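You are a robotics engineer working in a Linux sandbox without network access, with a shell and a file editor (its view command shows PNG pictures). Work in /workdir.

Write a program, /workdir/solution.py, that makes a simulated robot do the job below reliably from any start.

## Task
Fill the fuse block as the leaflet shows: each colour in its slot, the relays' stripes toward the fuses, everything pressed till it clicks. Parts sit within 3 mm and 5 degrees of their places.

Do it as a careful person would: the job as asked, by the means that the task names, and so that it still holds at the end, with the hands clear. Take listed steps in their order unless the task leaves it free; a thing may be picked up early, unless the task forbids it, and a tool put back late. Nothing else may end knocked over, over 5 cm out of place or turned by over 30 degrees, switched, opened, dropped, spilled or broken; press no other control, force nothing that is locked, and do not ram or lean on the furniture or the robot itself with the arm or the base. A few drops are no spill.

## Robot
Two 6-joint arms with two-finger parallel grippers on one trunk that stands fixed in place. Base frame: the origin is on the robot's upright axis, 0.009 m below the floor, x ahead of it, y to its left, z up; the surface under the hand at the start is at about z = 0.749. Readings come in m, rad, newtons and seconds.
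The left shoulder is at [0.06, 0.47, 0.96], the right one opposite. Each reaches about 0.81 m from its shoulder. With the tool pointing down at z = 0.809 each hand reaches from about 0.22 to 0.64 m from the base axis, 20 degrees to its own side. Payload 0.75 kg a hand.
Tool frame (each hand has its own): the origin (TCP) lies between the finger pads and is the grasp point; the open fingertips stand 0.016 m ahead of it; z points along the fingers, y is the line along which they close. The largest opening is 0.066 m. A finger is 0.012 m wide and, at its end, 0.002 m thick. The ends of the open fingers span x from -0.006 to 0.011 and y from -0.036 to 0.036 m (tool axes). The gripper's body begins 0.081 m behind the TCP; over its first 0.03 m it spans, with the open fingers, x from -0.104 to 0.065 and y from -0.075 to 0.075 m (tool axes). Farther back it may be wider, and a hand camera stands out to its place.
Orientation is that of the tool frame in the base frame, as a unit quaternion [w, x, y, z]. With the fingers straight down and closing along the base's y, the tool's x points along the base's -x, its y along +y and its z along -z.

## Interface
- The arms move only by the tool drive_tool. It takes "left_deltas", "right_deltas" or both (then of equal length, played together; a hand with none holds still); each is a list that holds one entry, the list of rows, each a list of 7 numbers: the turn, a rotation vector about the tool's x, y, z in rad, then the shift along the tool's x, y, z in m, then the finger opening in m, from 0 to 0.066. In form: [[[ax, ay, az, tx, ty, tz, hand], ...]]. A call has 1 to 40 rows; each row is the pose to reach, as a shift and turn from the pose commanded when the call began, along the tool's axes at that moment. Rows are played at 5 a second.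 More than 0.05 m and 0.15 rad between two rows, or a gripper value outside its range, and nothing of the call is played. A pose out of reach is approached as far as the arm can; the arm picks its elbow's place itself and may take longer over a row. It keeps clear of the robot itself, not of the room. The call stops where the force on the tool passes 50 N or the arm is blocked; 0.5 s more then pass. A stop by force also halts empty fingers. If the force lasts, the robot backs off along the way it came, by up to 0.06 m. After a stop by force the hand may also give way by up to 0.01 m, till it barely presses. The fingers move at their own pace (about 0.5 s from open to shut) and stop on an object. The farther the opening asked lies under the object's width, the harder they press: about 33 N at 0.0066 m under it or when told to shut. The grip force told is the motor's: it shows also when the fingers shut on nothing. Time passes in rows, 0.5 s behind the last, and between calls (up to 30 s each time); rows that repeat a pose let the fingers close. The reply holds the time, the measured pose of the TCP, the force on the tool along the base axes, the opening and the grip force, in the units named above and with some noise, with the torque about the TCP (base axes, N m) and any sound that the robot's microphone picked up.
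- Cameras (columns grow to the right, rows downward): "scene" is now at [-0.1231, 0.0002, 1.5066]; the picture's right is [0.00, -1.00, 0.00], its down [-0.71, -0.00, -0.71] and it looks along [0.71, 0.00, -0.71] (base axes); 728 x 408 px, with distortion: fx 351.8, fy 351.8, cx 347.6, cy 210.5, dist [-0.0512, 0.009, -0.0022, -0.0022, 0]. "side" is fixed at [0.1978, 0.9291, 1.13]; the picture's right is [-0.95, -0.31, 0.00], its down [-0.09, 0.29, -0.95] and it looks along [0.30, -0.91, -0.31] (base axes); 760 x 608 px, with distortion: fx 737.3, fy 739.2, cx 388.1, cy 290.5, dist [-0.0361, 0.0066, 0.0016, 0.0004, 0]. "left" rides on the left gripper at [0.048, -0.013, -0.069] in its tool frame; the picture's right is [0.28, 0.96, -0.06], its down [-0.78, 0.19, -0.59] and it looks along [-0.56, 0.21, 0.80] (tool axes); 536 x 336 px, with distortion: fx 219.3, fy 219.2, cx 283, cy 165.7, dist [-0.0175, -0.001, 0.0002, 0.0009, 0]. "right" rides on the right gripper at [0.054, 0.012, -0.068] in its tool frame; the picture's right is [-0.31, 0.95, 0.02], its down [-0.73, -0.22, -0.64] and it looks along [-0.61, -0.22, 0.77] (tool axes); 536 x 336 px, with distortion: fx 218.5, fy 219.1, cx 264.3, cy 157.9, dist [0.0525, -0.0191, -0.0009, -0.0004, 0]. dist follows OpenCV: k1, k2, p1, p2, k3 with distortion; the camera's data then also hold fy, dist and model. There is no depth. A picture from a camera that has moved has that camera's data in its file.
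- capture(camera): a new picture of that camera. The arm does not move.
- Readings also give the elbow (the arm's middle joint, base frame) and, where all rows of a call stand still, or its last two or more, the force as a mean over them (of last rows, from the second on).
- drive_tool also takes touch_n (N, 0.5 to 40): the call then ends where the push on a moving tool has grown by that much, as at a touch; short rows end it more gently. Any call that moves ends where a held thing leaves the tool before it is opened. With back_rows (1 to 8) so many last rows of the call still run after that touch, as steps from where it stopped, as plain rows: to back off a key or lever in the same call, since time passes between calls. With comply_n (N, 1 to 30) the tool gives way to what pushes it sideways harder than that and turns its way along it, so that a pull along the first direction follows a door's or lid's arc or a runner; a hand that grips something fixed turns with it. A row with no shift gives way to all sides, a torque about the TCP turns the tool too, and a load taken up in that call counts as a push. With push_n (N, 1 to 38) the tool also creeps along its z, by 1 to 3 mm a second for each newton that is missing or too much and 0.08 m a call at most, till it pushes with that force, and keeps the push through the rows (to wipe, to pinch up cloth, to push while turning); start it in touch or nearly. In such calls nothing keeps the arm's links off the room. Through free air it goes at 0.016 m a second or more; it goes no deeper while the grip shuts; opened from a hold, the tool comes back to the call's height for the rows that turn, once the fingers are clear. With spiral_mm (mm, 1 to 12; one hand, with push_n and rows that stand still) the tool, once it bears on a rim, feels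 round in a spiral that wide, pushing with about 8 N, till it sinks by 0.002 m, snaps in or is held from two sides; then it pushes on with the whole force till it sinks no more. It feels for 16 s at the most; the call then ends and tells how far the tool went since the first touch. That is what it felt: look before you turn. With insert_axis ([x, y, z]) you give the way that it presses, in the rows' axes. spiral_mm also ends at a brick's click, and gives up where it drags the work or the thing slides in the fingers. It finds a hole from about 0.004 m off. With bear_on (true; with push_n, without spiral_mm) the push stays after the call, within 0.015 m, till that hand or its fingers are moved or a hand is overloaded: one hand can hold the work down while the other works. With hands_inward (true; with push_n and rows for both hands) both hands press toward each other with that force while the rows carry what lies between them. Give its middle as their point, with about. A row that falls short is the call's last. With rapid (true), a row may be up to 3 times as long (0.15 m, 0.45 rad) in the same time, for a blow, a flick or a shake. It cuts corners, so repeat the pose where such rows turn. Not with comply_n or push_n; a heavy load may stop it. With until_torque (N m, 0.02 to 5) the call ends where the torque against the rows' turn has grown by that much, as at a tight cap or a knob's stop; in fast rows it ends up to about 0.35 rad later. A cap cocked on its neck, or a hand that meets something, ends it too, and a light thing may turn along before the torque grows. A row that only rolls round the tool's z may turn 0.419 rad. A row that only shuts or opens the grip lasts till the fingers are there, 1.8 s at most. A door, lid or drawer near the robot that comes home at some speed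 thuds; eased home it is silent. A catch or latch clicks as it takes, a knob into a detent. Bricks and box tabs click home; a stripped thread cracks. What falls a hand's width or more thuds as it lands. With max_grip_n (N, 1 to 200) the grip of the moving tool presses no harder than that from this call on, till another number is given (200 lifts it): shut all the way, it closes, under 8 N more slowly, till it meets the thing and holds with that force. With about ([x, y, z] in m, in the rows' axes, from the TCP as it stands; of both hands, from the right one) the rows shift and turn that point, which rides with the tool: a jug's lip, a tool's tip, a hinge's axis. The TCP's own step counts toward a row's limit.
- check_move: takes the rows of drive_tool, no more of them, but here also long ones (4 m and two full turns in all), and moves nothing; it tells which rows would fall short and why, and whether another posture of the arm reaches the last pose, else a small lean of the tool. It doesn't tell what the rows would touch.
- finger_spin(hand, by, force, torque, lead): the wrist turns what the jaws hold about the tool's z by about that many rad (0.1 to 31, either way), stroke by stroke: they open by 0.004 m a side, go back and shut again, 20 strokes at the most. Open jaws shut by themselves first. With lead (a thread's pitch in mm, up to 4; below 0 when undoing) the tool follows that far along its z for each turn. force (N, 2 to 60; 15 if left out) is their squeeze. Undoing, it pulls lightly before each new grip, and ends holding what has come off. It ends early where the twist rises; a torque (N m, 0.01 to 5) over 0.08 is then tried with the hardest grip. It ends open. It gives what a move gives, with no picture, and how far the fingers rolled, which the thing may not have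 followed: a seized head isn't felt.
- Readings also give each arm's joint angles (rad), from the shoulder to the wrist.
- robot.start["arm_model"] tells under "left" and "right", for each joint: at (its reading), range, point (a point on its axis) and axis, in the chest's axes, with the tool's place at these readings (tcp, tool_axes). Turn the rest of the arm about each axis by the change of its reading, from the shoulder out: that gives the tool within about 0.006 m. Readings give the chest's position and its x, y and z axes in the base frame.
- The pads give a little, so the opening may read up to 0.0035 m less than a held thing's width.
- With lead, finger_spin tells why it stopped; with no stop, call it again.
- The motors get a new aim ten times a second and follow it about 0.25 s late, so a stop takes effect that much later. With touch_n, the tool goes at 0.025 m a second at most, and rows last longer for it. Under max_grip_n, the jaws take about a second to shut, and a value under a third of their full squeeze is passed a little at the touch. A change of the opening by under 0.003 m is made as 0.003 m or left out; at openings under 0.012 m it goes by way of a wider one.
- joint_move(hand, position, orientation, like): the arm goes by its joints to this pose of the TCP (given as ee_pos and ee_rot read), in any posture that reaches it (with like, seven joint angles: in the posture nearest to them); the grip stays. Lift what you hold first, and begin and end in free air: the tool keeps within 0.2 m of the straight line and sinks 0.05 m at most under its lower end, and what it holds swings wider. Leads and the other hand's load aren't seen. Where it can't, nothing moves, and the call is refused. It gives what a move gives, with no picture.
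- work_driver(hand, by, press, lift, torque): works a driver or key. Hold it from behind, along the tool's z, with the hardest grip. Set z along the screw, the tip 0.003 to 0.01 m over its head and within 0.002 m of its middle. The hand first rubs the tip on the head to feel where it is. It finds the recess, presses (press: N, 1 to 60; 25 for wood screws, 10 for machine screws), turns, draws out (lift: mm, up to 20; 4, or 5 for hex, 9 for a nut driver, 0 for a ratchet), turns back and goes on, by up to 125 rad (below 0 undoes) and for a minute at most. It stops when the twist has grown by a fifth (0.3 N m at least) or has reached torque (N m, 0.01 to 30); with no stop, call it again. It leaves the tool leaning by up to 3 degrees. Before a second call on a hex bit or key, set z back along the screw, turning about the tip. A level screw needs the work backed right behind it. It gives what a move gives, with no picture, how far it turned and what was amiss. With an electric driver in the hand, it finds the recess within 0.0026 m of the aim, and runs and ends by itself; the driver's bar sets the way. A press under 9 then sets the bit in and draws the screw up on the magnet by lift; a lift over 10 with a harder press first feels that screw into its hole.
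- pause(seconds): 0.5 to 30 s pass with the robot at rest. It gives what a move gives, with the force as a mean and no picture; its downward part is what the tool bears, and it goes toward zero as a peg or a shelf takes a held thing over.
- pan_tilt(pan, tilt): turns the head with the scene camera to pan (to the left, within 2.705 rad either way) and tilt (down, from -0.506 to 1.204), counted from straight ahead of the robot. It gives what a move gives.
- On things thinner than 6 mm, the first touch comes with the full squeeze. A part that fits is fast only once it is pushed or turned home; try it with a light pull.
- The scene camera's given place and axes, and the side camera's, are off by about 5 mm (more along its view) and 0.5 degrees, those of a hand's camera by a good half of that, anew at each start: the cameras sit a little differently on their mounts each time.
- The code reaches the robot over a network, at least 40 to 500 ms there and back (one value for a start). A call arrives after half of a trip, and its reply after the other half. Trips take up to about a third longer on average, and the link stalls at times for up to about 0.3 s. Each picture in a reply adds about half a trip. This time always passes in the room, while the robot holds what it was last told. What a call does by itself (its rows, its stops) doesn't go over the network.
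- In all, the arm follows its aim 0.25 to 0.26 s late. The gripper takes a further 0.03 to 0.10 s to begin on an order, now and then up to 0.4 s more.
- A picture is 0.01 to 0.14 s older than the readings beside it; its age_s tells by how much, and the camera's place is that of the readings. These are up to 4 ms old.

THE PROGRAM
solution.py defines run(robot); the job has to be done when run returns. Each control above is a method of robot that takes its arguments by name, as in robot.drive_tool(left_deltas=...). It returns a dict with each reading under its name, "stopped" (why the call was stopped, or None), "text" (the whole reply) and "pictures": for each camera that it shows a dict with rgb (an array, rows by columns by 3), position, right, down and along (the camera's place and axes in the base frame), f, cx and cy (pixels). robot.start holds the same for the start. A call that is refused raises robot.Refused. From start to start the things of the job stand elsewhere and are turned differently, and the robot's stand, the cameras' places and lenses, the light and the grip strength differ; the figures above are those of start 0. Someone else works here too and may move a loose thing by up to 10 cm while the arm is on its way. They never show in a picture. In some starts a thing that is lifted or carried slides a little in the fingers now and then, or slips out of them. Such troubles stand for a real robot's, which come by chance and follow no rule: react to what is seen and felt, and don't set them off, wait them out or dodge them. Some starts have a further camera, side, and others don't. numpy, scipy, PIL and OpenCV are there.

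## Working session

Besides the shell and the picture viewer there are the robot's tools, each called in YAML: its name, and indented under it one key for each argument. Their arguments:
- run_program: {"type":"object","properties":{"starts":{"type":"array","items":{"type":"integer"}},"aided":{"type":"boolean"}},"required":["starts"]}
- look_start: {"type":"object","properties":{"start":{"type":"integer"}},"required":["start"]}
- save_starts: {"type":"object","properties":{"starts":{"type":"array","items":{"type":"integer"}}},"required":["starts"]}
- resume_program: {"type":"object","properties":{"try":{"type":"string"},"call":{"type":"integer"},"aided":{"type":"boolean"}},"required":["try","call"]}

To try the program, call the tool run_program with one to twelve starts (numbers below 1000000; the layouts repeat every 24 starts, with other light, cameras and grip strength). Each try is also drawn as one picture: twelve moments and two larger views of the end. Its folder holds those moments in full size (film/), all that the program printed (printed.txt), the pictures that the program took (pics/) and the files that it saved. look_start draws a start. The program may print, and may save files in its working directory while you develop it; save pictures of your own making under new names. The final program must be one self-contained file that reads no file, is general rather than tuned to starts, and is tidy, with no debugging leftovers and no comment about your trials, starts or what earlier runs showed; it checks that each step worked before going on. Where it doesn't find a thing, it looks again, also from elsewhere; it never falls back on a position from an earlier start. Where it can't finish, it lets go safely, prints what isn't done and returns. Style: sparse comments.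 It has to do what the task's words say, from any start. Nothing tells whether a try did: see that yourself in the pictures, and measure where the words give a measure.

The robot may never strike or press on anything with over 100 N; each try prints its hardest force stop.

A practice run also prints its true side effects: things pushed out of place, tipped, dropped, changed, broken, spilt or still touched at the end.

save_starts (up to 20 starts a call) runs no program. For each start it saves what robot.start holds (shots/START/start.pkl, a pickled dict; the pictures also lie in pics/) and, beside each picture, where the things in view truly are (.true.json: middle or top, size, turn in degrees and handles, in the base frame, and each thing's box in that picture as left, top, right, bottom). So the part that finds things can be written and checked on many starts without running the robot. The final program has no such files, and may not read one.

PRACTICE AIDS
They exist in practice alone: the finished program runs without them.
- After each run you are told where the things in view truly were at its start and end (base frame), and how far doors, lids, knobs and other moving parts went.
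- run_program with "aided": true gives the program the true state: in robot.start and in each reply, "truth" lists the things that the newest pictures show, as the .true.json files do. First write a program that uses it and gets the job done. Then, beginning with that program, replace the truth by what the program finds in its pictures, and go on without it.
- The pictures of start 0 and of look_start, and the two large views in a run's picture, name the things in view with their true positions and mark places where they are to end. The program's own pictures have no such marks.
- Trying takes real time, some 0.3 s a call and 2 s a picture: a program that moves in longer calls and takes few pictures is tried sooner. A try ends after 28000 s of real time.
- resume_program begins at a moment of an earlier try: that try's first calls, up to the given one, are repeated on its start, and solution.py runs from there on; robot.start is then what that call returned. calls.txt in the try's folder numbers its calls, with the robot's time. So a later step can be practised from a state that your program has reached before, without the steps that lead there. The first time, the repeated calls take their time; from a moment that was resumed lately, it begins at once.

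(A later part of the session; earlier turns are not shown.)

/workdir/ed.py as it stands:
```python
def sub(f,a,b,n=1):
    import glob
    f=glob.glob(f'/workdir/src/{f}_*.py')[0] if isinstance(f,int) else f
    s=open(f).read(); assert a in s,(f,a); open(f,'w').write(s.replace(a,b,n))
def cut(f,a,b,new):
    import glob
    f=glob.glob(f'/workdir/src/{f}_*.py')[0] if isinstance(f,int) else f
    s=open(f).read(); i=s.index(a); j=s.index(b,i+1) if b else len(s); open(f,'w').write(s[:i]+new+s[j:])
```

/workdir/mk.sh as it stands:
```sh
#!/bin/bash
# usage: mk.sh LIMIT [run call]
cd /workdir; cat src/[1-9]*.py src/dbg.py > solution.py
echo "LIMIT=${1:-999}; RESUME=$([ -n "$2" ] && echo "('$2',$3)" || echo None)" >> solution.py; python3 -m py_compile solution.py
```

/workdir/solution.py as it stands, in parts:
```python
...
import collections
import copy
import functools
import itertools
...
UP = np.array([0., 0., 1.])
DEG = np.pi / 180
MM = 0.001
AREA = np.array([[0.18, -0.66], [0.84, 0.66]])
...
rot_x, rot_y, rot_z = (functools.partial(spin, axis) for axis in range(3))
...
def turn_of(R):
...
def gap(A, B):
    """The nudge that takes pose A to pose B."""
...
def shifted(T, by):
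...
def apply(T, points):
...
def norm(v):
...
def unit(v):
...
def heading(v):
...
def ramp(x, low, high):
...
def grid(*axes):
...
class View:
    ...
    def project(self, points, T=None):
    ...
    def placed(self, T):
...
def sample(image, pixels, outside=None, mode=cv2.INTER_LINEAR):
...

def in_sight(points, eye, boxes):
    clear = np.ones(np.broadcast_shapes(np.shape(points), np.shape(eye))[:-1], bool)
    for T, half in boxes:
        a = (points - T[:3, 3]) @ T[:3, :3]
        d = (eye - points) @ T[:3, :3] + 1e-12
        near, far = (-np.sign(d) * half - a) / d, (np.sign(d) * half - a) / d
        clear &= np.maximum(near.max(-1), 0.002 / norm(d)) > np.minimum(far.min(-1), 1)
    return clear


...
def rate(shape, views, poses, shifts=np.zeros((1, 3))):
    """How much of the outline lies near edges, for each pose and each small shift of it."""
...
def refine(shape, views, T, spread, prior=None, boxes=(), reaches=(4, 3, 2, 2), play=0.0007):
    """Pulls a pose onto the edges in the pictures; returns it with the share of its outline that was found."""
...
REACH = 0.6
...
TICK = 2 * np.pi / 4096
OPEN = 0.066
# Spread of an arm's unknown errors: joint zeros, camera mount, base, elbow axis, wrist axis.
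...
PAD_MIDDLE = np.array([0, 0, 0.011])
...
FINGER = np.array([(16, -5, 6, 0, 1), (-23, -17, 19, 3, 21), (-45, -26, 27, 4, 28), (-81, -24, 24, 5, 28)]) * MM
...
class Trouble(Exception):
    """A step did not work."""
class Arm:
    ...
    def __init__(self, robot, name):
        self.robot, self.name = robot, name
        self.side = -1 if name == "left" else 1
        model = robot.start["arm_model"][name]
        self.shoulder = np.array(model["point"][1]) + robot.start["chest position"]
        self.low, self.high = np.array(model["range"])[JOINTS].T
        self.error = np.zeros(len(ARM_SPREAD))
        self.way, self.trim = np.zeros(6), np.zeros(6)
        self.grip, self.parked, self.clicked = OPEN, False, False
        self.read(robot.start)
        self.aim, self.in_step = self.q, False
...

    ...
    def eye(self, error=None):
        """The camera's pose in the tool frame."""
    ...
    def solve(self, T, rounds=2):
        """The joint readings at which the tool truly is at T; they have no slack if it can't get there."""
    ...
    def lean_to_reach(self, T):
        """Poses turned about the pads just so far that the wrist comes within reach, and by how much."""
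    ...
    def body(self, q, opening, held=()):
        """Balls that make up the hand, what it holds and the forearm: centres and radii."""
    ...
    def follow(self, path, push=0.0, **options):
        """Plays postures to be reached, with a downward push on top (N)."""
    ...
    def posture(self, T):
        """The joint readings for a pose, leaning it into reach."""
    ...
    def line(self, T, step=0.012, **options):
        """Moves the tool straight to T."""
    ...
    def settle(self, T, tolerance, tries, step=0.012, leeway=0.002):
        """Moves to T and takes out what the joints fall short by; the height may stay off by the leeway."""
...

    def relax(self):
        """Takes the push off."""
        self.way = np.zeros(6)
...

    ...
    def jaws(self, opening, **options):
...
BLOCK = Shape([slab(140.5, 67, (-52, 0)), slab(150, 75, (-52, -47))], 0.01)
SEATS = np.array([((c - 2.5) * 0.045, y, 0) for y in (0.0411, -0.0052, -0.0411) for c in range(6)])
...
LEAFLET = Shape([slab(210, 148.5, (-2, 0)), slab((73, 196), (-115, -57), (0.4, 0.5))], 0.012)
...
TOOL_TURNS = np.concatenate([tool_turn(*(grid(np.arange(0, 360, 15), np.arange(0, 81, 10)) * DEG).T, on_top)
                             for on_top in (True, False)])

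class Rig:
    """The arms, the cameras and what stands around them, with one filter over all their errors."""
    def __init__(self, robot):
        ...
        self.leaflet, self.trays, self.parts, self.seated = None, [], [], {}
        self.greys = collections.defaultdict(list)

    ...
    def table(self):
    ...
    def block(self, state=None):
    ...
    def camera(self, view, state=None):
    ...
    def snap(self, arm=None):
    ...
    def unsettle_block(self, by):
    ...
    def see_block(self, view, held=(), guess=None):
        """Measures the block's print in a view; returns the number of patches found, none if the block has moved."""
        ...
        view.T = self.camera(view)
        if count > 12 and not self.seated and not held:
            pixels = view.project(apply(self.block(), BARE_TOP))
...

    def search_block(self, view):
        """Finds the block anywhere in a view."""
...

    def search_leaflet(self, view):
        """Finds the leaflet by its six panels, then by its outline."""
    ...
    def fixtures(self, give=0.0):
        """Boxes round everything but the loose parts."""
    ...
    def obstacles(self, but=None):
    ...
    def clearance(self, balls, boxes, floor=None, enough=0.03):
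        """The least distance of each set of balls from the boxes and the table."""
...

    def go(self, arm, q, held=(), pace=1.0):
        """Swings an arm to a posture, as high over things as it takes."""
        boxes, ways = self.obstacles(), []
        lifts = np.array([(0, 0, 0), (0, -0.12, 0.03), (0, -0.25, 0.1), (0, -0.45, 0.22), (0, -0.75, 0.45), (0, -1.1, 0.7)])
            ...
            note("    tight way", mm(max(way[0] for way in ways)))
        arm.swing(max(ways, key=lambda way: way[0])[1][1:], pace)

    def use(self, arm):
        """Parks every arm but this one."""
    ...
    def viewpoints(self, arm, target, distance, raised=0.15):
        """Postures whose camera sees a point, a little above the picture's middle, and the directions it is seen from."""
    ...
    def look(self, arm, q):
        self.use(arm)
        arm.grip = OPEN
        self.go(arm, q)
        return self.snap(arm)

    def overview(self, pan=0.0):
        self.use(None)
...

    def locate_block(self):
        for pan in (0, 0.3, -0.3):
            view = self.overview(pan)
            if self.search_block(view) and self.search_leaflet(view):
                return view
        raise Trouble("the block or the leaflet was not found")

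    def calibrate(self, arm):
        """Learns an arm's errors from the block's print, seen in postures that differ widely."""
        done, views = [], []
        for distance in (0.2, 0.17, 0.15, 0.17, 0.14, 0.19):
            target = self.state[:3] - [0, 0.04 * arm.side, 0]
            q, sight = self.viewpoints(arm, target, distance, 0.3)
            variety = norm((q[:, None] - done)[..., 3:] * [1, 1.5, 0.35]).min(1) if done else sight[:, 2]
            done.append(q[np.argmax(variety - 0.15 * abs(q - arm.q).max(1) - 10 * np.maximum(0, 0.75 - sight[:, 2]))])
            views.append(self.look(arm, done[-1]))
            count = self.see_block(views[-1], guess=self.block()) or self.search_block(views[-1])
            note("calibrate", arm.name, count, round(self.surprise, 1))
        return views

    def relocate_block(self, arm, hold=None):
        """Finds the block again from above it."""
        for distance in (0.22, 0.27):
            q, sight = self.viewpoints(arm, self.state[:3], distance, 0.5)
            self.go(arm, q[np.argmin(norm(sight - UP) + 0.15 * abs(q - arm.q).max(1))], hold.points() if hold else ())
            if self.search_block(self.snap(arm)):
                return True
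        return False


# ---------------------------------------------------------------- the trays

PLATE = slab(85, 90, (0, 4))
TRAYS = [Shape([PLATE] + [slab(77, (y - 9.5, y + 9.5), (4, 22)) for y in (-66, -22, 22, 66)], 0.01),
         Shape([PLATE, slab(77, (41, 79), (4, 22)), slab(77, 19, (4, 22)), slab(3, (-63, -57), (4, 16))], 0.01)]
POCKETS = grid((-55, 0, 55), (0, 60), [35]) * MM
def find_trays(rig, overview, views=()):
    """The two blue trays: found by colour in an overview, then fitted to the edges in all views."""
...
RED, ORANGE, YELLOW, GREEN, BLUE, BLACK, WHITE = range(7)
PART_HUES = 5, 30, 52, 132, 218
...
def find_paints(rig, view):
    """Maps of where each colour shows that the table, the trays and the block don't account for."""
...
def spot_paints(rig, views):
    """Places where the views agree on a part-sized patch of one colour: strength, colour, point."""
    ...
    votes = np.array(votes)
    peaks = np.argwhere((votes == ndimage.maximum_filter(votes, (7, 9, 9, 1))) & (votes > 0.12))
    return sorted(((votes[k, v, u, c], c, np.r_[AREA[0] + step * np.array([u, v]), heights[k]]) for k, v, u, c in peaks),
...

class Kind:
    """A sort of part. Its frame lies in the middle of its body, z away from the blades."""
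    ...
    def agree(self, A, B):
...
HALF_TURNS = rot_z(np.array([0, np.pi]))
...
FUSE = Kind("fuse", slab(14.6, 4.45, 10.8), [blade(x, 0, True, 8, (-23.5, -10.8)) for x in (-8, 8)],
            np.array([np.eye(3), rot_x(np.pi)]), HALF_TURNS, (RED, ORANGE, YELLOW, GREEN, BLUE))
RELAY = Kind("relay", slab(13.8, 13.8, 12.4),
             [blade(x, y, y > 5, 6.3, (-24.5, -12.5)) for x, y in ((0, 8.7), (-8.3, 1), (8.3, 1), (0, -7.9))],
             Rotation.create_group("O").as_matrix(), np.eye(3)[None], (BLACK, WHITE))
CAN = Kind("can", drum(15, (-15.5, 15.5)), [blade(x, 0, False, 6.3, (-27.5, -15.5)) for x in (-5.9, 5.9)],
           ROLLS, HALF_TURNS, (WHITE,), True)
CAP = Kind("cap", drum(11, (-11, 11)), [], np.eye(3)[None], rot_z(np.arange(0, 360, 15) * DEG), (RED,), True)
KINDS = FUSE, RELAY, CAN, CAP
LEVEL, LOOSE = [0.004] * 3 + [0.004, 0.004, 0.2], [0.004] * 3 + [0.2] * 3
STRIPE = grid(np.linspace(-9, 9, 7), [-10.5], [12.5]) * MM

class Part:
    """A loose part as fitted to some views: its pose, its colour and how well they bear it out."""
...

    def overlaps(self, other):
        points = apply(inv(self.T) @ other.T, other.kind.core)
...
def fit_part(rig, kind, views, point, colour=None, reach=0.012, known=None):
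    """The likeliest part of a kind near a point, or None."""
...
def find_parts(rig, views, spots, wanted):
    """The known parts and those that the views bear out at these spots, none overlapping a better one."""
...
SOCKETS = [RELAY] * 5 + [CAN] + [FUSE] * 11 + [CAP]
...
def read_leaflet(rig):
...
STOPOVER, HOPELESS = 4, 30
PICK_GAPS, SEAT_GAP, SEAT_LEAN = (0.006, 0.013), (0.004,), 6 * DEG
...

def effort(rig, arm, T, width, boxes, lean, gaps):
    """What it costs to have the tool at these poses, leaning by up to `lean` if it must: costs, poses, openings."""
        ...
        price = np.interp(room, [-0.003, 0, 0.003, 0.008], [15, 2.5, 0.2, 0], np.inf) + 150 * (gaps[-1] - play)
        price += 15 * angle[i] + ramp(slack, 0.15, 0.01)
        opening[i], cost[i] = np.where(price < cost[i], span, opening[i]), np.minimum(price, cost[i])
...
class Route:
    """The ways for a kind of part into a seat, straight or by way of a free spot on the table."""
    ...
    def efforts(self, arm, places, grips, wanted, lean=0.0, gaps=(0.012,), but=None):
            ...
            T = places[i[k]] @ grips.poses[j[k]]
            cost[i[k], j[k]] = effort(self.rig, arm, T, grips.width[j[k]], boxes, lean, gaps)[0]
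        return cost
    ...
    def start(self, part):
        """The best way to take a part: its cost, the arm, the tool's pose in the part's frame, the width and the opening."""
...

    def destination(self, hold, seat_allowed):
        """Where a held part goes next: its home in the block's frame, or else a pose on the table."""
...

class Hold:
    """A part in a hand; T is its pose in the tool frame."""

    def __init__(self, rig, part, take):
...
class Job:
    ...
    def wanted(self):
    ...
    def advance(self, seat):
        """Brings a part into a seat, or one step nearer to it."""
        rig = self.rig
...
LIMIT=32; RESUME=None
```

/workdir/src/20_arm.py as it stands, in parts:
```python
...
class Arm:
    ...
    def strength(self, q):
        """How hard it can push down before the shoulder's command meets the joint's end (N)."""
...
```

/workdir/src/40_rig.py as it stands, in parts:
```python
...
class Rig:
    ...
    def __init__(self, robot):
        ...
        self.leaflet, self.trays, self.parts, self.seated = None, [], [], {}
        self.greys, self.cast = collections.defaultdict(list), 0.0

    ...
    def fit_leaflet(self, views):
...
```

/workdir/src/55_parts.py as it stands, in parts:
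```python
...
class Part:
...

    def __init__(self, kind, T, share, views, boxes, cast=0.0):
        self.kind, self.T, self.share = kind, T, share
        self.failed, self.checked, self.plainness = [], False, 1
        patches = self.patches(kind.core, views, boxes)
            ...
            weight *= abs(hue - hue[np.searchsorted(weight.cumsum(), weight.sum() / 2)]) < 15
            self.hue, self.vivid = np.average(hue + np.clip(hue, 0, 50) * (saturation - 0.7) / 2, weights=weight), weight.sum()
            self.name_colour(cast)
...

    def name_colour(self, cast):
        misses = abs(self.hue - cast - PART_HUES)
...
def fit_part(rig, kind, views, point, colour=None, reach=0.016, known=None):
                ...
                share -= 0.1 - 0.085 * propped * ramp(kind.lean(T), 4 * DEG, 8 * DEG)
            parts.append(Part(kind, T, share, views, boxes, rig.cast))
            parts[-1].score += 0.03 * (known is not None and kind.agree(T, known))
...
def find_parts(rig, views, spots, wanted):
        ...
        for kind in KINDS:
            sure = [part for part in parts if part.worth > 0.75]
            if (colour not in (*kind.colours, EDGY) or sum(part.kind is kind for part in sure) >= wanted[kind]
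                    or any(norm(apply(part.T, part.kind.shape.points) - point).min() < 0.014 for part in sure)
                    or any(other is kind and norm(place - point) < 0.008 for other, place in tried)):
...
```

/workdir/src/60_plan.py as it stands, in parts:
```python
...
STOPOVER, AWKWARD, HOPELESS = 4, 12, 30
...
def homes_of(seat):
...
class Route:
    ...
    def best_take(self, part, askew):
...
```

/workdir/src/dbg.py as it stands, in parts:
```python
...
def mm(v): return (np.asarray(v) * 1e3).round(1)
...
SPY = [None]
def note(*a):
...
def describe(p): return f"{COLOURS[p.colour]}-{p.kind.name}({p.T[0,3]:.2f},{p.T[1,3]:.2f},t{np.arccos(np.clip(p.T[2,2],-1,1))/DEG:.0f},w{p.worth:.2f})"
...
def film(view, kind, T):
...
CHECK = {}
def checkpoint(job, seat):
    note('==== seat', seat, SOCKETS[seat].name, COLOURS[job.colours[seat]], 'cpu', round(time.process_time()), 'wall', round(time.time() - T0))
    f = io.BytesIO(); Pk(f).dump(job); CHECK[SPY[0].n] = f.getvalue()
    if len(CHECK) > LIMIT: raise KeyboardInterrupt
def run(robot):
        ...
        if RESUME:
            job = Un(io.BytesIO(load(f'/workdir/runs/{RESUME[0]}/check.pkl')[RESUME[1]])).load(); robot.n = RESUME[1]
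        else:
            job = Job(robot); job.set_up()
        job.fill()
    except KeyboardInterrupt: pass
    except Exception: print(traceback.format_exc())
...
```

```bash
cd /workdir && cat > e8.py <<'E'
from ed import *
# arm
sub(20,'self.grip, self.parked, self.clicked = OPEN, False, False','self.grip, self.parked, self.clicked, self.hold = OPEN, False, False, None')
sub(20,'''    def relax(self):''','''    def bear_down(self, forces):
        """Pushes harder and harder, until something clicks."""
        for force in forces:
            if self.clicked or self.follow([self.q] * 2, force)["stopped"]:
                break
            note("  press", force, mm(self.hold.height() if self.hold else self.tool()[2, 3]), self.reply[self.name + "_contact_force"], self.clicked)

    def rise(self, by):
        self.line(shifted(self.tool(), UP * by))

    def relax(self):''')
# rig
sub(40,'self.greys, self.cast = collections.defaultdict(list), 0.0','self.greys = collections.defaultdict(list)')
cut(40,'    def search_block','    def search_leaflet','''    def scan_block(self, view):
        """Like see_block, for a block that may be some centimetres off, or the other way round while it is empty."""
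        around = pose(HALF_TURNS[:1 if self.trays else 2, None], grid((-0.03, 0, 0.03), (-0.03, 0, 0.03), [0]))
        return self.see_block(view, guesses=self.block() @ around.reshape(-1, 4, 4))

    def search_block(self, view, centre, reach, turns):
        """Finds the block in an overview by its outline and its dull top."""
        tiles = grid(*[np.arange(-reach, reach + MM, 0.06)] * 2, turns)
        poses = pose(rot_z(tiles[:, 2]), np.insert(tiles[:, :2] + centre, 2, self.state[2], 1))
        shifts = grid(np.arange(-30, 30, 5), np.arange(-30, 30, 5), [0]) * MM
        scores = np.concatenate([rate(BLOCK, [view], chunk, shifts) for chunk in np.array_split(poses, len(poses) // 50)])
        fits = []
        for T in shifted(poses, shifts[scores.argmax(1)])[np.argsort(-scores.max(1))[:30]]:
            T, share = refine(BLOCK, [view], T, STANDING)
            _, a, b = sample(view.lab, view.project(apply(T, grid(range(-135, 136, 10), range(-60, 61, 10), [0]) * MM))).T
            free = in_sight(apply(T, SEATS) * 2 - view.T[:3, 3], view.T[:3, 3], LEAFLET.boxes(self.leaflet)).mean()
            fits.append((share * free * ramp(np.mean(np.hypot(a, b) < 12), -0.5, 1) + 0.06 * unmoved(T, self.block()), T))
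        share, T = max(fits, key=lambda fit: fit[0])
        note("outline", round(share, 2), mm(gap(self.block(), T)))
        if share > 0.3 and not unmoved(T, self.block()):
            self.state[[0, 1, 3]] = *T[:2, 3], heading(T[:3, 0])
            self.unsettle_block(0.02)
        return share > 0.3

''')
sub(40,'class Rig:','''def unmoved(A, B):
    return norm(A[:2, 3] - B[:2, 3]) < 0.012 and abs(A[:3, 0] @ B[:3, 0]) > np.cos(4 * DEG)


class Rig:''')
sub(40,'''    def go(self, arm, q, held=(), pace=1.0):
        """Swings an arm to a posture, as high over things as it takes."""
        boxes, ways = self.obstacles(), []''','''    def go(self, arm, q):
        """Swings an arm to a posture, as high over things as it takes."""
        boxes, ways = self.obstacles(), []
        held = apply(arm.hold.T, arm.hold.kind.shape.corners) if arm.hold else ()''')
sub(40,'[1][1:], pace)','[1][1:], 0.7 if arm.hold else 1)')
sub(40,'        arm.grip = OPEN\n        self.go(arm, q)','        if not arm.hold:\n            arm.grip = OPEN\n        self.go(arm, q)')
sub(40,'''    def overview(self''','''    def look_at(self, arm, target, distance, side=UP):
        """A view of a point from about this side, or None."""
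        q, sight = self.viewpoints(arm, target, distance, 0.4)
        return self.look(arm, q[np.argmin(norm(sight - unit(side)) + 0.15 * abs(q - arm.q).max(1))]) if len(q) else None

    def nearest_arm(self, point):
        return min(self.arms, key=lambda arm: norm(point - arm.shoulder))

    def overview(self''')
cut(40,'    def locate_block',None,'''    def locate_block(self):
        for pan in (0, 0.3, -0.3):
            view = self.overview(pan)
            if (self.search_leaflet(view) and self.search_block(view, AREA.mean(0), 0.24, np.arange(0, 180, 3) * DEG)
                    and self.see_block(view, guesses=self.block() @ pose(HALF_TURNS[1:]))):
                return
        raise Trouble("the block or the leaflet was not found")

    def calibrate(self, arm):
        """Learns an arm's errors from the block's print, seen in postures that differ widely."""
        done, good = [], 0
        for distance in (0.2, 0.17, 0.15, 0.17, 0.14, 0.19) * 2:
            q, sight = self.viewpoints(arm, self.state[:3] - [0, 0.04 * arm.side, 0], distance, 0.3)
            if len(q) and good < 6:
                variety = norm((q[:, None] - done)[..., 3:] * [1, 1.5, 0.35]).min(1) if done else sight[:, 2]
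                done.append(q[np.argmax(variety - 0.15 * abs(q - arm.q).max(1) - 10 * np.maximum(0, 0.75 - sight[:, 2]))])
                view = self.look(arm, done[-1])
                count = good > 1 and self.see_block(view) or self.scan_block(view)
                good += count > 5
                note("calibrate", arm.name, count, round(self.surprise, 1))
        if good < 3:
            raise Trouble(f"the {arm.name} hand's camera does not find the block")

    def relocate_block(self, arm):
        """Finds the block again, from above it and if need be from the head."""
        for distance in (0.2, 0.23, 0.18):
            view = self.look_at(arm, self.state[:3], distance)
            if view and self.scan_block(view):
                return
            self.search_block(self.overview(), self.state[:2], 0.12, self.state[3] + np.arange(-36, 37, 3) * DEG)
        raise Trouble("the block was lost from sight")
''')
sub(40,'if count > 12 and not self.seated and not held:','if count > (12 if view.arm else 6) and not self.seated and not held:')
# parts
cut(55,'            self.hue, self.vivid','            fills =','''            self.hue = np.average(hue + np.clip(hue, 0, 50) * (saturation - 0.7) / 2, weights=weight)
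            misses = abs(self.hue - PART_HUES)
            self.colour = min(kind.colours, key=lambda colour: misses[colour])
            self.plain = np.diff(np.sort(misses))[0] > 10 and weight.sum() > 0.9
''')
cut(55,'    def name_colour','    def overlaps','')
sub(55,', boxes, cast=0.0):',', boxes):'); sub(55,'boxes, rig.cast))','boxes))')
sub(55,'self.plainness = [], False, 1','self.plain = [], False, True')
sub(55,'''or any(norm(apply(part.T, part.kind.shape.points) - point).min() < 0.014 for part in sure)''',
 '''or any(part.explains(point, colour) for part in sure)''')
sub(55,'    def overlaps','''    def explains(self, point, colour):
        """Whether a patch of colour at a point may be this part's body, blades or shadow."""
        foreign = colour in (RED, GREEN, BLUE) and colour != self.colour
        return not foreign and norm(apply(self.T, self.kind.shape.points) - point).min() < 0.014

    def overlaps''')
# plan
sub(60,'def effort(rig, arm, T, width, boxes, lean, gaps):','def effort(rig, arm, T, width, boxes, lean, gaps, pushing=False):')
sub(60,'ramp(slack, 0.15, 0.01)','ramp(slack, 0.15, 0.01) + 2.5 * pushing * ramp(arm.strength(q), 35, 10)')
sub(60,'boxes, lean, gaps)[0]','boxes, lean, gaps, gaps is SEAT_GAP)[0]')
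sub(60,'''    def destination(''','''    def hindrance(self, part):
        """The loose part that is most in the way of taking this one, or None."""
        rig, others = self.rig, [other for other in self.rig.parts if other is not part]
        cost, parts, rig.parts = self.start(part).cost, rig.parts, [part]
        take = min((self.best_take(part, askew) for askew in (False, True)), key=lambda take: take.cost)
        rig.parts = parts
        if take.cost + 2 * STOPOVER < cost:
            balls = take.arm.body(take.arm.solve(part.T @ take.approach), take.opening)
            return min(others, key=lambda other: rig.clearance(balls, other.kind.shape.boxes(other.T), 0))
        return None

    def destination(''')
E
python3 e8.py
cat > src/70_hold.py <<'E'


# ---------------------------------------------------------------- handling a part

STEADY, SLIPPED = [0.0005, 0.0005, 0.0005, 0.003, 0.003, 0.003], [0.002, 0.0006, 0.002, 0.005, 0.02, 0.005]


class Hold:
    """A part in a hand; T is its pose in the tool frame."""

    def __init__(self, rig, part, take):
        self.rig, self.part, self.kind, self.take = rig, part, part.kind, take
        self.arm, self.T = take.arm, inv(take.grip)
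        self.thinnest = 2 * self.kind.half.min() - 0.004 if take.askew else take.width - 0.005

    def pose(self):
        return self.arm.tool() @ self.T

    def pick(self):
        rig, arm, part, take = self.rig, self.arm, self.part, self.take
        rig.use(arm)
        arm.grip = take.opening
        rig.go(arm, arm.posture(shifted(part.T @ take.approach, UP * 0.034)))
        view = rig.snap(arm)
        near, wide = (refine(self.kind.shape, [view], part.T, [0.002, 0.002, 0.0007] + [0.003] * 3, boxes=rig.fixtures(),
                             reaches=reaches, play=0.0003) for reaches in ((3, 2, 2), (7, 4, 3, 2)))
        T, share = wide if wide[1] > near[1] + 0.12 else near
        note("  hover", round(share, 2), mm(T[:3, 3] - part.T[:3, 3]), film(view, self.kind, T))
        if share < 0.3:
            raise Trouble("the part is not where it was seen")
        grasp = T @ take.approach
        arm.settle(shifted(grasp, UP * 0.018), 0.0012, 3)
        arm.settle(grasp, 0.0015, 2, 0.006, 0.001)
        arm.jaws(0.0)
        note("  shut", mm(arm.width - take.width), mm(gap(arm.tool(), grasp)))
        square = not take.askew and norm(gap(take.grip, take.approach)[3:]) < 0.1
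        if not self.thinnest < arm.width < take.width + (0.003 if square else 0.011):
            arm.jaws(take.opening)
            arm.rise(0.04)
            raise Trouble("the grip missed")
        self.T = pose(p=(apply(inv(arm.tool()) @ grasp, PAD_MIDDLE) - PAD_MIDDLE) * [1, 0, 1]) @ self.T
        rig.parts.remove(part)
        arm.hold = self
        arm.rise(0.045)
        self.feel()
        if not take.askew:
            self.examine(check_stripe=True)

    def leave(self, T):
        """Notes the part as loose again, at about this pose."""
        self.part.T, self.part.checked, self.part.failed, self.arm.hold = T, False, [], None
        self.rig.parts.append(self.part)

    def feel(self):
        """Checks that the part is still in the fingers."""
        rig, arm = self.rig, self.arm
        if arm.width < self.thinnest or "left the" in arm.reply["text"]:
            arm.jaws(0.0)
            if arm.width < 0.004:
                falls = shifted(self.pose(), -np.outer(np.arange(0, 0.5, 0.002), UP))
                room = rig.clearance((falls[:, None, :3, 3], np.array([self.kind.half[2]])), rig.fixtures())
                self.leave(falls[np.argmax(room < 0.003)])
                raise Trouble("the part slipped out")
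            if arm.width < self.thinnest:
                self.thinnest = 0.004
                raise Trouble("the part has turned in the fingers")

    def carry(self, T):
        """Takes the part to a pose in free air."""
        self.rig.use(self.arm)
        try:
            self.rig.go(self.arm, self.arm.posture(T @ inv(self.T)))
        finally:
            self.feel()

    def examine(self, check_stripe=False):
        """Measures how the part sits in the fingers; returns the view."""
        kind, view = self.kind, self.rig.snap(self.arm)
        views = [view.placed(self.arm.eye())]
        T, share = refine(kind.shape, views, self.T, STEADY, reaches=(5, 4, 3, 2), play=0.0002)
        if share < 0.6:
            slides = pose(p=PAD_MIDDLE) @ pose(rot_y(np.arange(-40, 41, 2.5) * DEG)) @ pose(p=-PAD_MIDDLE) @ self.T
            shifts = grid(np.arange(-8, 9), [0], np.arange(-8, 9)) * MM
            scores = rate(kind.shape, views, slides, shifts) - 8 * norm(shifts) - abs(np.linspace(-0.2, 0.2, len(slides)))[:, None]
            i, j = divmod(scores.argmax(), len(shifts))
            slid, better = refine(kind.shape, views, shifted(slides[i], shifts[j]), SLIPPED, play=0.0002)
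            note("    wide", round(share, 2), round(better, 2), mm(gap(self.T, slid)))
            if better > share + 0.15:
                T, share = slid, better
        if check_stripe and kind is RELAY and share > 0.5:
            turned = T @ pose(rot_z(np.arange(4) * np.pi / 2))
            stripes = [Part(kind, U, share, views, ()).stripe for U in turned]
            stripes[0] < max(stripes) and note("    stripes", np.round(stripes, 2))
            T = turned[np.argmax(stripes)] if max(stripes) > 0.3 and stripes[0] < -0.3 else T
        note("  held", round(share, 2), mm(T[:3, 3] - self.T[:3, 3]), (turn_of(T[:3, :3] @ self.T[:3, :3].T) / DEG).round(1), film(views[0], kind, T))
        self.T = T
        return view

    def release(self, play):
        arm = self.arm
        arm.jaws(min(OPEN, max(arm.width + 0.001, self.take.width) + play))
        arm.hold = None
        arm.rise(0.045)

    def set_down(self, place):
        arm = self.arm
        self.carry(shifted(place, UP * 0.03))
        arm.settle(shifted(place, UP * 0.006) @ inv(self.T), 0.002, 2)
        arm.line(shifted(place, -UP * 0.001) @ inv(self.T), 0.003)
        self.feel()
        note("  down", mm(self.pose()[:3, 3] - place[:3, 3]))
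        self.leave(place)
        self.release(0.012)

    def height(self):
        """How far the part's body stands above the block."""
        return apply(self.pose(), -UP * self.kind.half[2])[2] - self.rig.state[2]

    def over(self, home, height):
        """The tool's pose that has the blades' tips over their slots."""
        goal, tips = shifted(self.rig.block() @ home, UP * height), UP * self.kind.shape.corners[:, 2].min()
        T = goal @ inv(self.T)
        for _ in range(3):
            T = self.arm.lean_to_reach(T[None])[0][0]
            T = shifted(T, apply(goal, tips) - apply(T @ self.T, tips))
        return T

    def sight(self):
        """Measures the part and the block in one picture; False if the block is not where it should be."""
        view = self.examine()
        self.rig.unsettle_block(0.001)
        before = self.rig.state[:4].copy()
        count = self.rig.see_block(view, [apply(self.pose(), self.kind.shape.corners)])
        note("  block", count, round(self.rig.surprise, 1), mm(self.rig.state[:4] - before))
        return count > 0

    def started(self):
        note("  height", mm(self.height() - self.kind.travel), mm(apply(inv(self.rig.block() @ self.home) @ self.pose(), UP * self.kind.shape.corners[:, 2].min())[:2]), self.arm.clicked)
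        return self.arm.clicked or self.height() < self.kind.travel - 0.003

    def feed(self, home):
        """Lowers the part into its socket, feeling about for it if need be; True once it has gone in a little."""
        arm, travel = self.arm, self.kind.travel
        arm.settle(self.over(home, travel + 0.0035), 0.0007, 3)
        arm.line(self.over(home, travel - 0.006), 0.002)
        for radius in (0.0015, 0.003, 0.0045):
            if self.started():
                return True
            a = np.linspace(0, 4 * np.pi, 20)
            circle = np.c_[np.cos(a), np.sin(a), 0 * a] * radius * np.minimum(1, 1.5 * np.sin(a / 4))[:, None]
            arm.follow(arm.posture(shifted(self.over(home, travel - 0.006), circle)), 1)
        return self.started()

    def press(self):
        """Pushes the part home, turning it to and fro while its blades bind."""
        arm = self.arm
        first, step, count, free = (1, 7 * DEG, 3, 0.0035) if self.kind is CAN else (3, 2.5 * DEG, 1, 0.005)
        arm.bear_down(PUSHES[:first])
        tool, axis = arm.tool(), pose(p=self.pose()[:3, 3])
        for angle in grid(range(1, count + 1), (step, -step)).prod(1):
            if arm.clicked or self.height() < free:
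                break
            arm.line(axis @ pose(rot_z(angle)) @ inv(axis) @ tool, 0.008, push=PUSHES[first - 1] * 0.7)
            note("  TWIST", round(angle / DEG), mm(self.height()))
        arm.bear_down(PUSHES[first:-1])
        arm.relax()

    def insert(self, home):
        """Puts the part into its socket, so far that it stands by itself, and lets go; True if it clicked."""
        rig, arm, travel = self.rig, self.arm, self.kind.travel
        self.home = home
        for _ in range(2):
            self.carry(shifted(rig.block() @ home, UP * (travel + 0.036)))
            if not self.sight():
                rig.relocate_block(arm)
                self.carry(shifted(rig.block() @ home, UP * (travel + 0.036)))
            arm.line(self.over(home, travel + 0.009))
            self.feel()
            self.sight()
            arm.clicked = False
            if self.feed(home):
                self.press()
                if not arm.clicked:
                    self.feel()
                    self.examine()
                if arm.clicked or self.started() and self.pose()[2, 2] > np.cos(12 * DEG):
                    self.release(SEAT_GAP[0])
                    return arm.clicked
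            note("  FAILED", film(rig.snap(arm), self.kind, self.pose()))
            arm.rise(0.03)
            rig.unsettle_block(0.003)
        raise Trouble("the part would not go in")


def tamp(rig, seat):
    """Presses on the top of the part in a seat with the shut fingertips; True if it clicks."""
    kind, options = SOCKETS[seat], []
    tips = np.outer(np.interp(TOOL_TURNS[:, 2, 0], (-0.05, 0.05), FINGER[0, 2:0:-1]), [1, 0, 0]) + UP * FINGER[0, 0]
    top = apply(rig.block(), SEATS[seat] + UP * 2 * kind.half[2])
    poses = pose(TOOL_TURNS, top) @ pose(p=-tips)
    for arm in rig.arms:
        cost = effort(rig, arm, shifted(poses, UP * 0.004), np.zeros(len(poses)), rig.obstacles(), 0, SEAT_GAP, True)[0]
        cost += 6 * poses[:, 2, 2] + 0.3 * abs(arm.solve(poses) - arm.q).max(1)
        options.append((cost.min(), arm, inv(rig.block()) @ poses[cost.argmin()]))
    cost, arm, touch = min(options, key=lambda option: option[0])
    if np.isinf(cost):
        return False
    rig.use(arm)
    arm.grip = OPEN / 2
    rig.go(arm, arm.posture(shifted(rig.block() @ touch, UP * (kind.travel + 0.02))))
    rig.unsettle_block(0.002)
    view = rig.snap(arm)
    count = rig.see_block(view)
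    note("  TAMP", count, film(view, kind, rig.block() @ homes_of(seat)[0]))
    arm.grip, arm.clicked = 0.0, False
    arm.settle(shifted(rig.block() @ touch, UP * (kind.travel + 0.002)), 0.001, 3)
    arm.line(rig.block() @ touch, 0.003)
    arm.bear_down(PUSHES[1:])
    note("  TAMPED", arm.clicked, mm(arm.tool()[:3, 3] - (rig.block() @ touch)[:3, 3]), film(rig.snap(arm), kind, rig.block() @ homes_of(seat)[0]))
    arm.relax()
    arm.rise(0.03)
    return arm.clicked
E
python3 - <<'E'
from ed import *
sub(70,'\n\nclass Hold:','PUSHES = 12, 20, 27, 33, 38, 43\n\n\nclass Hold:')
E
cat > src/80_job.py <<'E'


# ---------------------------------------------------------------- the job

STEPS, SEARCHES = 10, 3
SWEEP = np.array([(0.58, 0.17), (0.44, 0.17), (0.32, 0.08), (0.3, 0.28), (0.32, 0.46), (0.45, 0.33), (0.48, 0.47),
                  (0.57, 0.33), (0.66, 0.46), (0.69, 0.3), (0.64, 0.06)])


class Job:
    def __init__(self, robot):
        self.rig = Rig(robot)
        self.order, self.colours = list(range(len(SEATS))), None
        self.searches = collections.Counter()

    def set_up(self):
        rig, views = self.rig, []
        rig.locate_block()
        for arm in rig.arms:
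            rig.calibrate(arm)
            views += self.sweep(arm, SWEEP * [1, -arm.side])
        overview = rig.overview()
        rig.see_block(overview)
        for view in views:
            view.T = rig.camera(view)
        rig.fit_leaflet(views + [overview])
        rig.trays = find_trays(rig, overview, views)
        self.colours = read_leaflet(rig)
        note("colours", self.colours)
        self.add_parts(views + [overview], collections.Counter(SOCKETS))
        far = [norm(place - rig.nearest_arm(place).shoulder) for place in apply(rig.block(), SEATS)]
        # The leaflet's steps go row by row; within a row, the awkward seats come first.
        self.order.sort(key=lambda seat: (-SEATS[seat, 1], SOCKETS[seat] is not CAN, SOCKETS[seat] is CAP, -far[seat]))

    def open_seats(self):
        return [seat for seat in self.order if seat not in self.rig.seated]

    def suits(self, part, seat):
        return part.kind is SOCKETS[seat] and part.colour == self.colours[seat]

    def sweep(self, arm, spots, slant=0.0):
        rig, views = self.rig, []
        for spot in spots:
            side = UP + slant * rot_z(np.random.uniform(0, 2 * np.pi))[0]
            view = rig.look_at(arm, np.r_[spot, rig.table + 0.055], 0.2 - 0.05 * slant, side)
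            if view:
                rig.see_block(view)
                views.append(view)
        return views

    def add_parts(self, views, wanted, colours=range(EDGY + 1), centre=0, radius=np.inf):
        """Looks in these views for so many more parts of each kind."""
        rig = self.rig
        for view in views:
            if view.paints is None:
                find_paints(rig, view)
        spots = [(0, WHITE, point) for shape, T in rig.trays if shape is TRAYS[1] for point in apply(T, POCKETS)]
        spots += spot_paints(rig, views)
        if len(wanted) == 1:
            spots += [(0, WHITE, point) for point in pale_places(rig)]
        spots = [(strength, colour, point) for strength, colour, point in spots if colour in colours
                 and norm((point - centre)[:2]) < radius and norm(point - rig.nearest_arm(point).shoulder) < REACH]
        rig.parts = find_parts(rig, views, spots, wanted + collections.Counter(part.kind for part in rig.parts if part.worth > SURE))
        note("stock", *(describe(part) for part in rig.parts if norm((part.T[:3, 3] - centre)[:2]) < radius))

    def look_for(self, kind, colour, views, **where):
        """Checks the big things in an overview, then looks for one part in it and in these views."""
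        rig = self.rig
        overview = rig.overview()
        if rig.see_block(overview) < 7:
            rig.search_block(overview, rig.state[:2], 0.12, rig.state[3] + np.arange(-36, 37, 3) * DEG)
        rig.trays = [next((old for old in rig.trays if unmoved(old[1], T)), (shape, T)) for shape, T in find_trays(rig, overview, views)]
        colours = (BLACK, WHITE) if colour >= BLACK else (RED, ORANGE, YELLOW) if colour <= YELLOW else (colour,)
        self.add_parts(views + [overview], collections.Counter({kind: 1 if where else 2}), (*colours, EDGY), **where)

    def inspect(self, arm, part):
        """Measures a part from close by and returns it anew; if it is gone, looks around for it."""
        rig, point = self.rig, part.T[:3, 3]
        q, sight = rig.viewpoints(arm, point + UP * 0.004, 0.15)
        if len(q) < 20:
            q, sight = map(np.concatenate, zip((q, sight), rig.viewpoints(arm, point + UP * 0.004, 0.22, 0.4)))
        axis = unit(part.T[:3, 2 if abs(part.T[2, 2]) < 0.7 else 1] * [1, 1, 0]) * 0.8
        views, stale, found = [], 0.3 * np.random.rand(len(q)) * bool(part.failed), None
        for wish in (0, -axis, axis, np.cross(axis, UP), np.cross(UP, axis))[:len(q)]:
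            i = np.argmin(norm(sight - unit(UP + wish)) + 0.12 * abs(q - arm.q).max(1) + stale)
            stale += 2 * ramp(norm(sight - sight[i]), 0.5, 0)
            views.append(rig.look(arm, q[i]))
            find_paints(rig, views[-1])
            if len(views) >= min(3, len(q)):
                shown = [view.around(point) for view in views]
                kinds = [kind for kind in KINDS if kind is part.kind or part.worth < 0.85 and part.colour in kind.colours]
                fits = [fit_part(rig, kind, shown, point, known=part.T) for kind in kinds]
                found = max(filter(None, fits), key=lambda fit: fit.worth, default=None)
                if not found or found.worth > 0.65 and found.margin > 0.025 and found.plain:
                    break
        note(" inspect", arm.name, len(views), describe(part), "->", found and describe(found), found and mm(found.T[:3, 3] - point),
             found and round(found.margin, 2), found and round(getattr(found, "hue", 0)), *[film(view, (found or part).kind, (found or part).T) for view in views])
        rig.parts.remove(part)
        if found and max(found.worth, found.share - 0.2) > 0.55:
            found.checked, found.failed = True, part.failed
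            rig.parts = [other for other in rig.parts if not found.overlaps(other)] + [found]
            if found.worth > 0.65:
                return found
        if views:
            before = list(rig.parts)
            self.add_parts(views, collections.Counter({part.kind: 1}), centre=point, radius=0.06)
            if rig.parts == sorted(before, key=lambda part: -part.worth) and found in rig.parts:
                return found
            if part.worth > 0.7 and all(other in before or other.worth < SURE for other in rig.parts):
                ring = point[:2] + 0.07 * rot_z(np.arange(5) * 0.4 * np.pi)[:, :2, 0]
                self.look_for(part.kind, part.colour, views + self.sweep(arm, ring), centre=point, radius=0.16)
        return None

    def search(self, seat):
        """Looks again for a part that is missing: first at finds that are too many, then everywhere."""
        rig, kind = self.rig, SOCKETS[seat]
        spare = [part for part in rig.parts if not part.checked and set(part.kind.colours) & set(kind.colours)
                 and sum(self.suits(part, other) for other in self.open_seats())
                 < sum((other.kind, other.colour) == (part.kind, part.colour) for other in rig.parts)]
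        for part in sorted(spare, key=lambda part: part.worth):
            if part in rig.parts:
                found = self.inspect(rig.nearest_arm(part.T[:3, 3]), part)
                if found and self.suits(found, seat):
                    return
        self.searches[seat] += 1
        views = [view for arm in rig.arms for view in
                 self.sweep(arm, SWEEP * [1, -arm.side] + np.random.uniform(-0.05, 0.05, SWEEP.shape), 0.6 * (self.searches[seat] % 2))]
        self.look_for(kind, self.colours[seat], views)

    def sort_fuses(self):
        """Settles doubtful colours by how many of each are still wanted."""
        fuses = [part for part in self.rig.parts if part.kind is FUSE and part.worth > 0.6]
        colours = [self.colours[seat] for seat in self.open_seats() if SOCKETS[seat] is FUSE]
        misses = abs(np.subtract.outer([fuse.hue for fuse in fuses], PART_HUES[colours]))
        for i, j in zip(*linear_sum_assignment(np.minimum(misses, 30) ** 2)):
            if misses[i, j] < 17:
                fuses[i].colour = colours[j]

    def choose(self, seat):
        """The part for a seat, or None; the seats that take the same sort get their share."""
        self.sort_fuses()
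        seats = self.open_seats()
        parts = [part for part in self.rig.parts if self.suits(part, seat)]
        if not parts:
            return None, None
        rivals = [other for other in seats[seats.index(seat):] if self.suits(parts[0], other)]
        parts = sorted(parts, key=lambda part: -part.worth)
        sure = sum(part.worth > 0.7 for part in parts)
        routes = [Route(self.rig, other, seats[seats.index(seat):seats.index(other)]) for other in rivals[:max(1, sure)]]
        costs = np.array([[route.start(part).cost for part in parts] for route in routes])
        fair = np.minimum(costs, 2 * HOPELESS) + [HOPELESS * ramp(part.worth, 0.7, 0.5) for part in parts]
        fair[0] *= 1.1
        best = linear_sum_assignment(fair)[1][0]
        best = best if np.isfinite(costs[0, best]) else fair[0].argmin()
        note(" plan", *costs[0].round(1), best, describe(parts[best]))
        return parts[best], routes[0]

    def offset(self, part, seat):
        """Where a part is against its place in a seat, if it stands in that the right way round; else None."""
        home = self.rig.block() @ homes_of(seat)[0]
        miss = part.T[:3, 3] - home[:3, 3]
        stands = self.suits(part, seat) and part.kind.agree(part.T, home) and norm(miss[:2]) < 0.005
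        return miss if stands and miss[2] < part.kind.travel - 0.003 else None

    def finish_seat(self, part, seat, clicked):
        """Makes sure that a part which stands in its seat is home."""
        rig, home = self.rig, homes_of(seat)[0]
        try:
            clicked = clicked or tamp(rig, seat)
        finally:
            if not clicked:
                part.T = shifted(rig.block() @ home, UP * 0.003)
                rig.parts.append(part)
        if not clicked:
            part = self.inspect(rig.nearest_arm(part.T[:3, 3]), part)
            miss = part and self.offset(part, seat)
            note("  SILENT", miss)
            if miss is None or miss[2] > 0.002:
                return
            rig.parts.remove(part)
        rig.seated[seat] = part.kind, home
        note("SEATED", seat)

    def move(self, route, part, seat_allowed):
        """Takes a part to the route's seat or to a better place on the table."""
        take = route.start(part)
        if np.isinf(take.cost):
            raise Trouble("there is no way to grip the part")
        hold = Hold(self.rig, part, take)
        part.failed.append(take.grip)
        note(" take", round(take.cost, 1), "tilt", round(np.arccos(-(part.T @ take.approach)[2, 2]) / DEG), round(np.arccos(-take.grip[2, 2]) / DEG),
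             "lean", round(norm(gap(take.grip, take.approach)[3:]) / DEG), "askew" * take.askew, mm(apply(take.grip, PAD_MIDDLE)), mm(take.width), mm(take.opening))
        try:
            hold.pick()
            home, place = route.destination(hold, seat_allowed)
            if home is not None:
                return self.finish_seat(part, route.seat, hold.insert(home))
        except Trouble as trouble:
            if not take.arm.hold:
                raise
            note("TROUBLE", trouble)
            place = route.destination(hold, False)[1]
        hold.set_down(part.T if place is None else place)

    def clear_away(self, part):
        seat = min(self.order, key=lambda seat: (SOCKETS[seat] is not part.kind, not self.suits(part, seat), seat in self.rig.seated))
        note("CLEAR", describe(part))
        part = self.inspect(self.rig.nearest_arm(part.T[:3, 3]), part)
        if part and part.kind is SOCKETS[seat]:
            self.move(Route(self.rig, seat), part, False)

    def advance(self, seat):
        """Brings a part into a seat, or one step nearer to it."""
        rig = self.rig
        for part in rig.parts:
            x, y, z = apply(inv(rig.block()), part.T[:3, 3]) - SEATS[seat]
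            if z > 0 and np.hypot(x, y) < 0.045:
                if not self.suits(part, seat):
                    return self.clear_away(part)
                route = Route(rig, seat)
                break
        else:
            part, route = self.choose(seat)
        if not part or part.checked and np.isinf(route.start(part).cost) and not route.hindrance(part):
            return self.search(seat)
        take = route.start(part)
        part = self.inspect(take.arm if np.isfinite(take.cost) else rig.nearest_arm(part.T[:3, 3]), part)
        self.sort_fuses()
        if not part or not self.suits(part, seat):
            return
        if self.offset(part, seat) is not None and not part.failed:
            rig.parts.remove(part)
            part.failed.append(np.eye(4))
            return self.finish_seat(part, seat, False)
        hindrance = route.start(part).cost > AWKWARD and route.hindrance(part)
        if hindrance and len(hindrance.failed) < 2:
            return self.clear_away(hindrance)
        self.move(route, part, True)

    def let_go(self):
        """Puts back whatever is still in a hand."""
        for arm in self.rig.arms:
            for _ in range(2):
                with contextlib.suppress(Trouble):
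                    if arm.hold:
                        arm.hold.set_down(arm.hold.part.T)
            if arm.hold:
                arm.hold.leave(arm.hold.part.T)
                arm.jaws(OPEN)

    def fill(self):
        self.searches.clear()
        for seat in self.open_seats():
            for _ in range(STEPS):
                if seat in self.rig.seated or self.searches[seat] > SEARCHES:
                    break
                checkpoint(self, seat)
                try:
                    self.advance(seat)
                except (Trouble, self.rig.robot.Refused) as trouble:
                    note("TROUBLE", trouble)
                    self.let_go()

    def check(self):
        """Looks over the filled seats; presses down what stands proud and reopens a seat that has lost its part."""
        rig, views = self.rig, []
        for x, side in itertools.product((-0.09, 0, 0.09), (0.2, 0.9)):
            point = apply(rig.block(), [x, 0, 0.02])
            views.append(rig.look_at(rig.nearest_arm(point), point, 0.15, UP - side * rig.block()[:3, 1]))
        views = [view for view in views if view]
        for view in views:
            rig.see_block(view)
        note("final", *[film(view, FUSE, rig.block() @ homes_of(8)[0]) for view in views])
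E
python3 - <<'E'
from ed import *
sub(10,'import copy\n','import contextlib\nimport copy\n')
sub(55,'part.worth > 0.75]','part.worth > SURE]')
sub(55,'STRIPE = grid','SURE = 0.75\nSTRIPE = grid')
sub(55,'(votes > 0.12)','(votes > 0.15)')
sub(55,'class Kind:','''def pale_places(rig):
    """Points over the trays and the block, against which black and white parts hardly show."""
    trays = [apply(T, grid(range(-75, 76, 25), range(-75, 76, 25), [30]) * MM) for shape, T in rig.trays if shape is TRAYS[1]]
    return np.concatenate(trays + [apply(rig.block(), grid(range(-125, 126, 25), range(-50, 51, 25), [15]) * MM)])


class Kind:''')
sub(20,'OPEN = 0.066','OPEN, REACH = 0.066, 0.815')
sub('src/dbg.py',"'wall', round(time.time() - T0))","'wall', round(time.time() - T0), 'rss', __import__('resource').getrusage(0).ru_maxrss // 1024)")
sub('src/dbg.py',"if len(CHECK) > LIMIT:","if len(CHECK) > LIMIT or SPY[0].last['time_s'] - SPY[0].start['time_s'] > 1900:")
sub('src/dbg.py',"        job.fill()\n","        job.fill(); checkpoint(job, 0); job.check(); job.rig.use(None)\n")
sub('src/dbg.py',"robot.n = RESUME[1]\n","robot.n = RESUME[1]\n            for a in job.rig.arms: a.hold = None\n            if not hasattr(job, 'order'): job.order = [5, 0, 1, 2, 3, 4] + list(range(6, 18)); job.searches = collections.Counter()\n")
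E
./mk.sh 1 020_start2 80; python3 -m pyflakes solution.py 2>/dev/null | head
```

```text
(no output)
```

resume_program:
  try: "runs/020_start2"
  call: 80

```text
start 2: the program ran to its end; ended at 170 s after 27 calls; force stops 0; side effects: none; picture: runs/021_start2/film.png
truly, at the start (base frame, m): fuse block middle [0.495, -0.103, 0.782], turned -99.0 degrees; cube relay middle [0.348, -0.289, 0.764], turned -170.0 degrees; cube relay middle [0.445, -0.376, 0.777], turned 27.0 degrees; cube relay middle [0.456, -0.322, 0.777], turned -101.0 degrees; cube relay middle [0.367, -0.486, 0.762], turned 85.0 degrees; cube relay middle [0.363, -0.228, 0.762], turned -57.0 degrees; flasher can middle [0.247, -0.403, 0.763], turned -18.0 degrees; blade fuse middle [0.416, 0.289, 0.752], turned 61.0 degrees; blade fuse middle [0.718, 0.255, 0.752], turned -50.0 degrees; blade fuse middle [0.497, 0.335, 0.752], turned 136.0 degrees; blade fuse middle [0.621, 0.309, 0.752], turned 169.0 degrees; blade fuse middle [0.43, 0.118, 0.755], turned -121.0 degrees; blade fuse middle [0.595, 0.252, 0.758], turned -152.0 degrees; blade fuse middle [0.521, 0.166, 0.775], turned -99.0 degrees; blade fuse middle [0.565, 0.159, 0.775], turned -99.0 degrees; blade fuse middle [0.303, -0.06, 0.752], turned -82.0 degrees
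truly, at the end (base frame, m): fuse block middle [0.495, -0.103, 0.782], turned -99.0 degrees; cube relay middle [0.348, -0.289, 0.764], turned -170.0 degrees; cube relay middle [0.445, -0.376, 0.777], turned 27.0 degrees; cube relay middle [0.456, -0.322, 0.777], turned -101.0 degrees; cube relay middle [0.367, -0.486, 0.762], turned 85.0 degrees; cube relay middle [0.363, -0.228, 0.762], turned -57.0 degrees; flasher can middle [0.516, -0.221, 0.809], turned -97.0 degrees; blade fuse middle [0.416, 0.289, 0.752], turned 61.0 degrees; blade fuse middle [0.718, 0.255, 0.752], turned -50.0 degrees; blade fuse middle [0.497, 0.335, 0.752], turned 136.0 degrees; blade fuse middle [0.621, 0.309, 0.752], turned 169.0 degrees; blade fuse middle [0.43, 0.118, 0.755], turned -121.0 degrees; blade fuse middle [0.595, 0.252, 0.758], turned -152.0 degrees; blade fuse middle [0.521, 0.166, 0.775], turned -99.0 degrees; blade fuse middle [0.565, 0.159, 0.775], turned -99.0 degrees; blade fuse middle [0.303, -0.06, 0.752], turned -82.0 degrees
seated 1 steps 2
```

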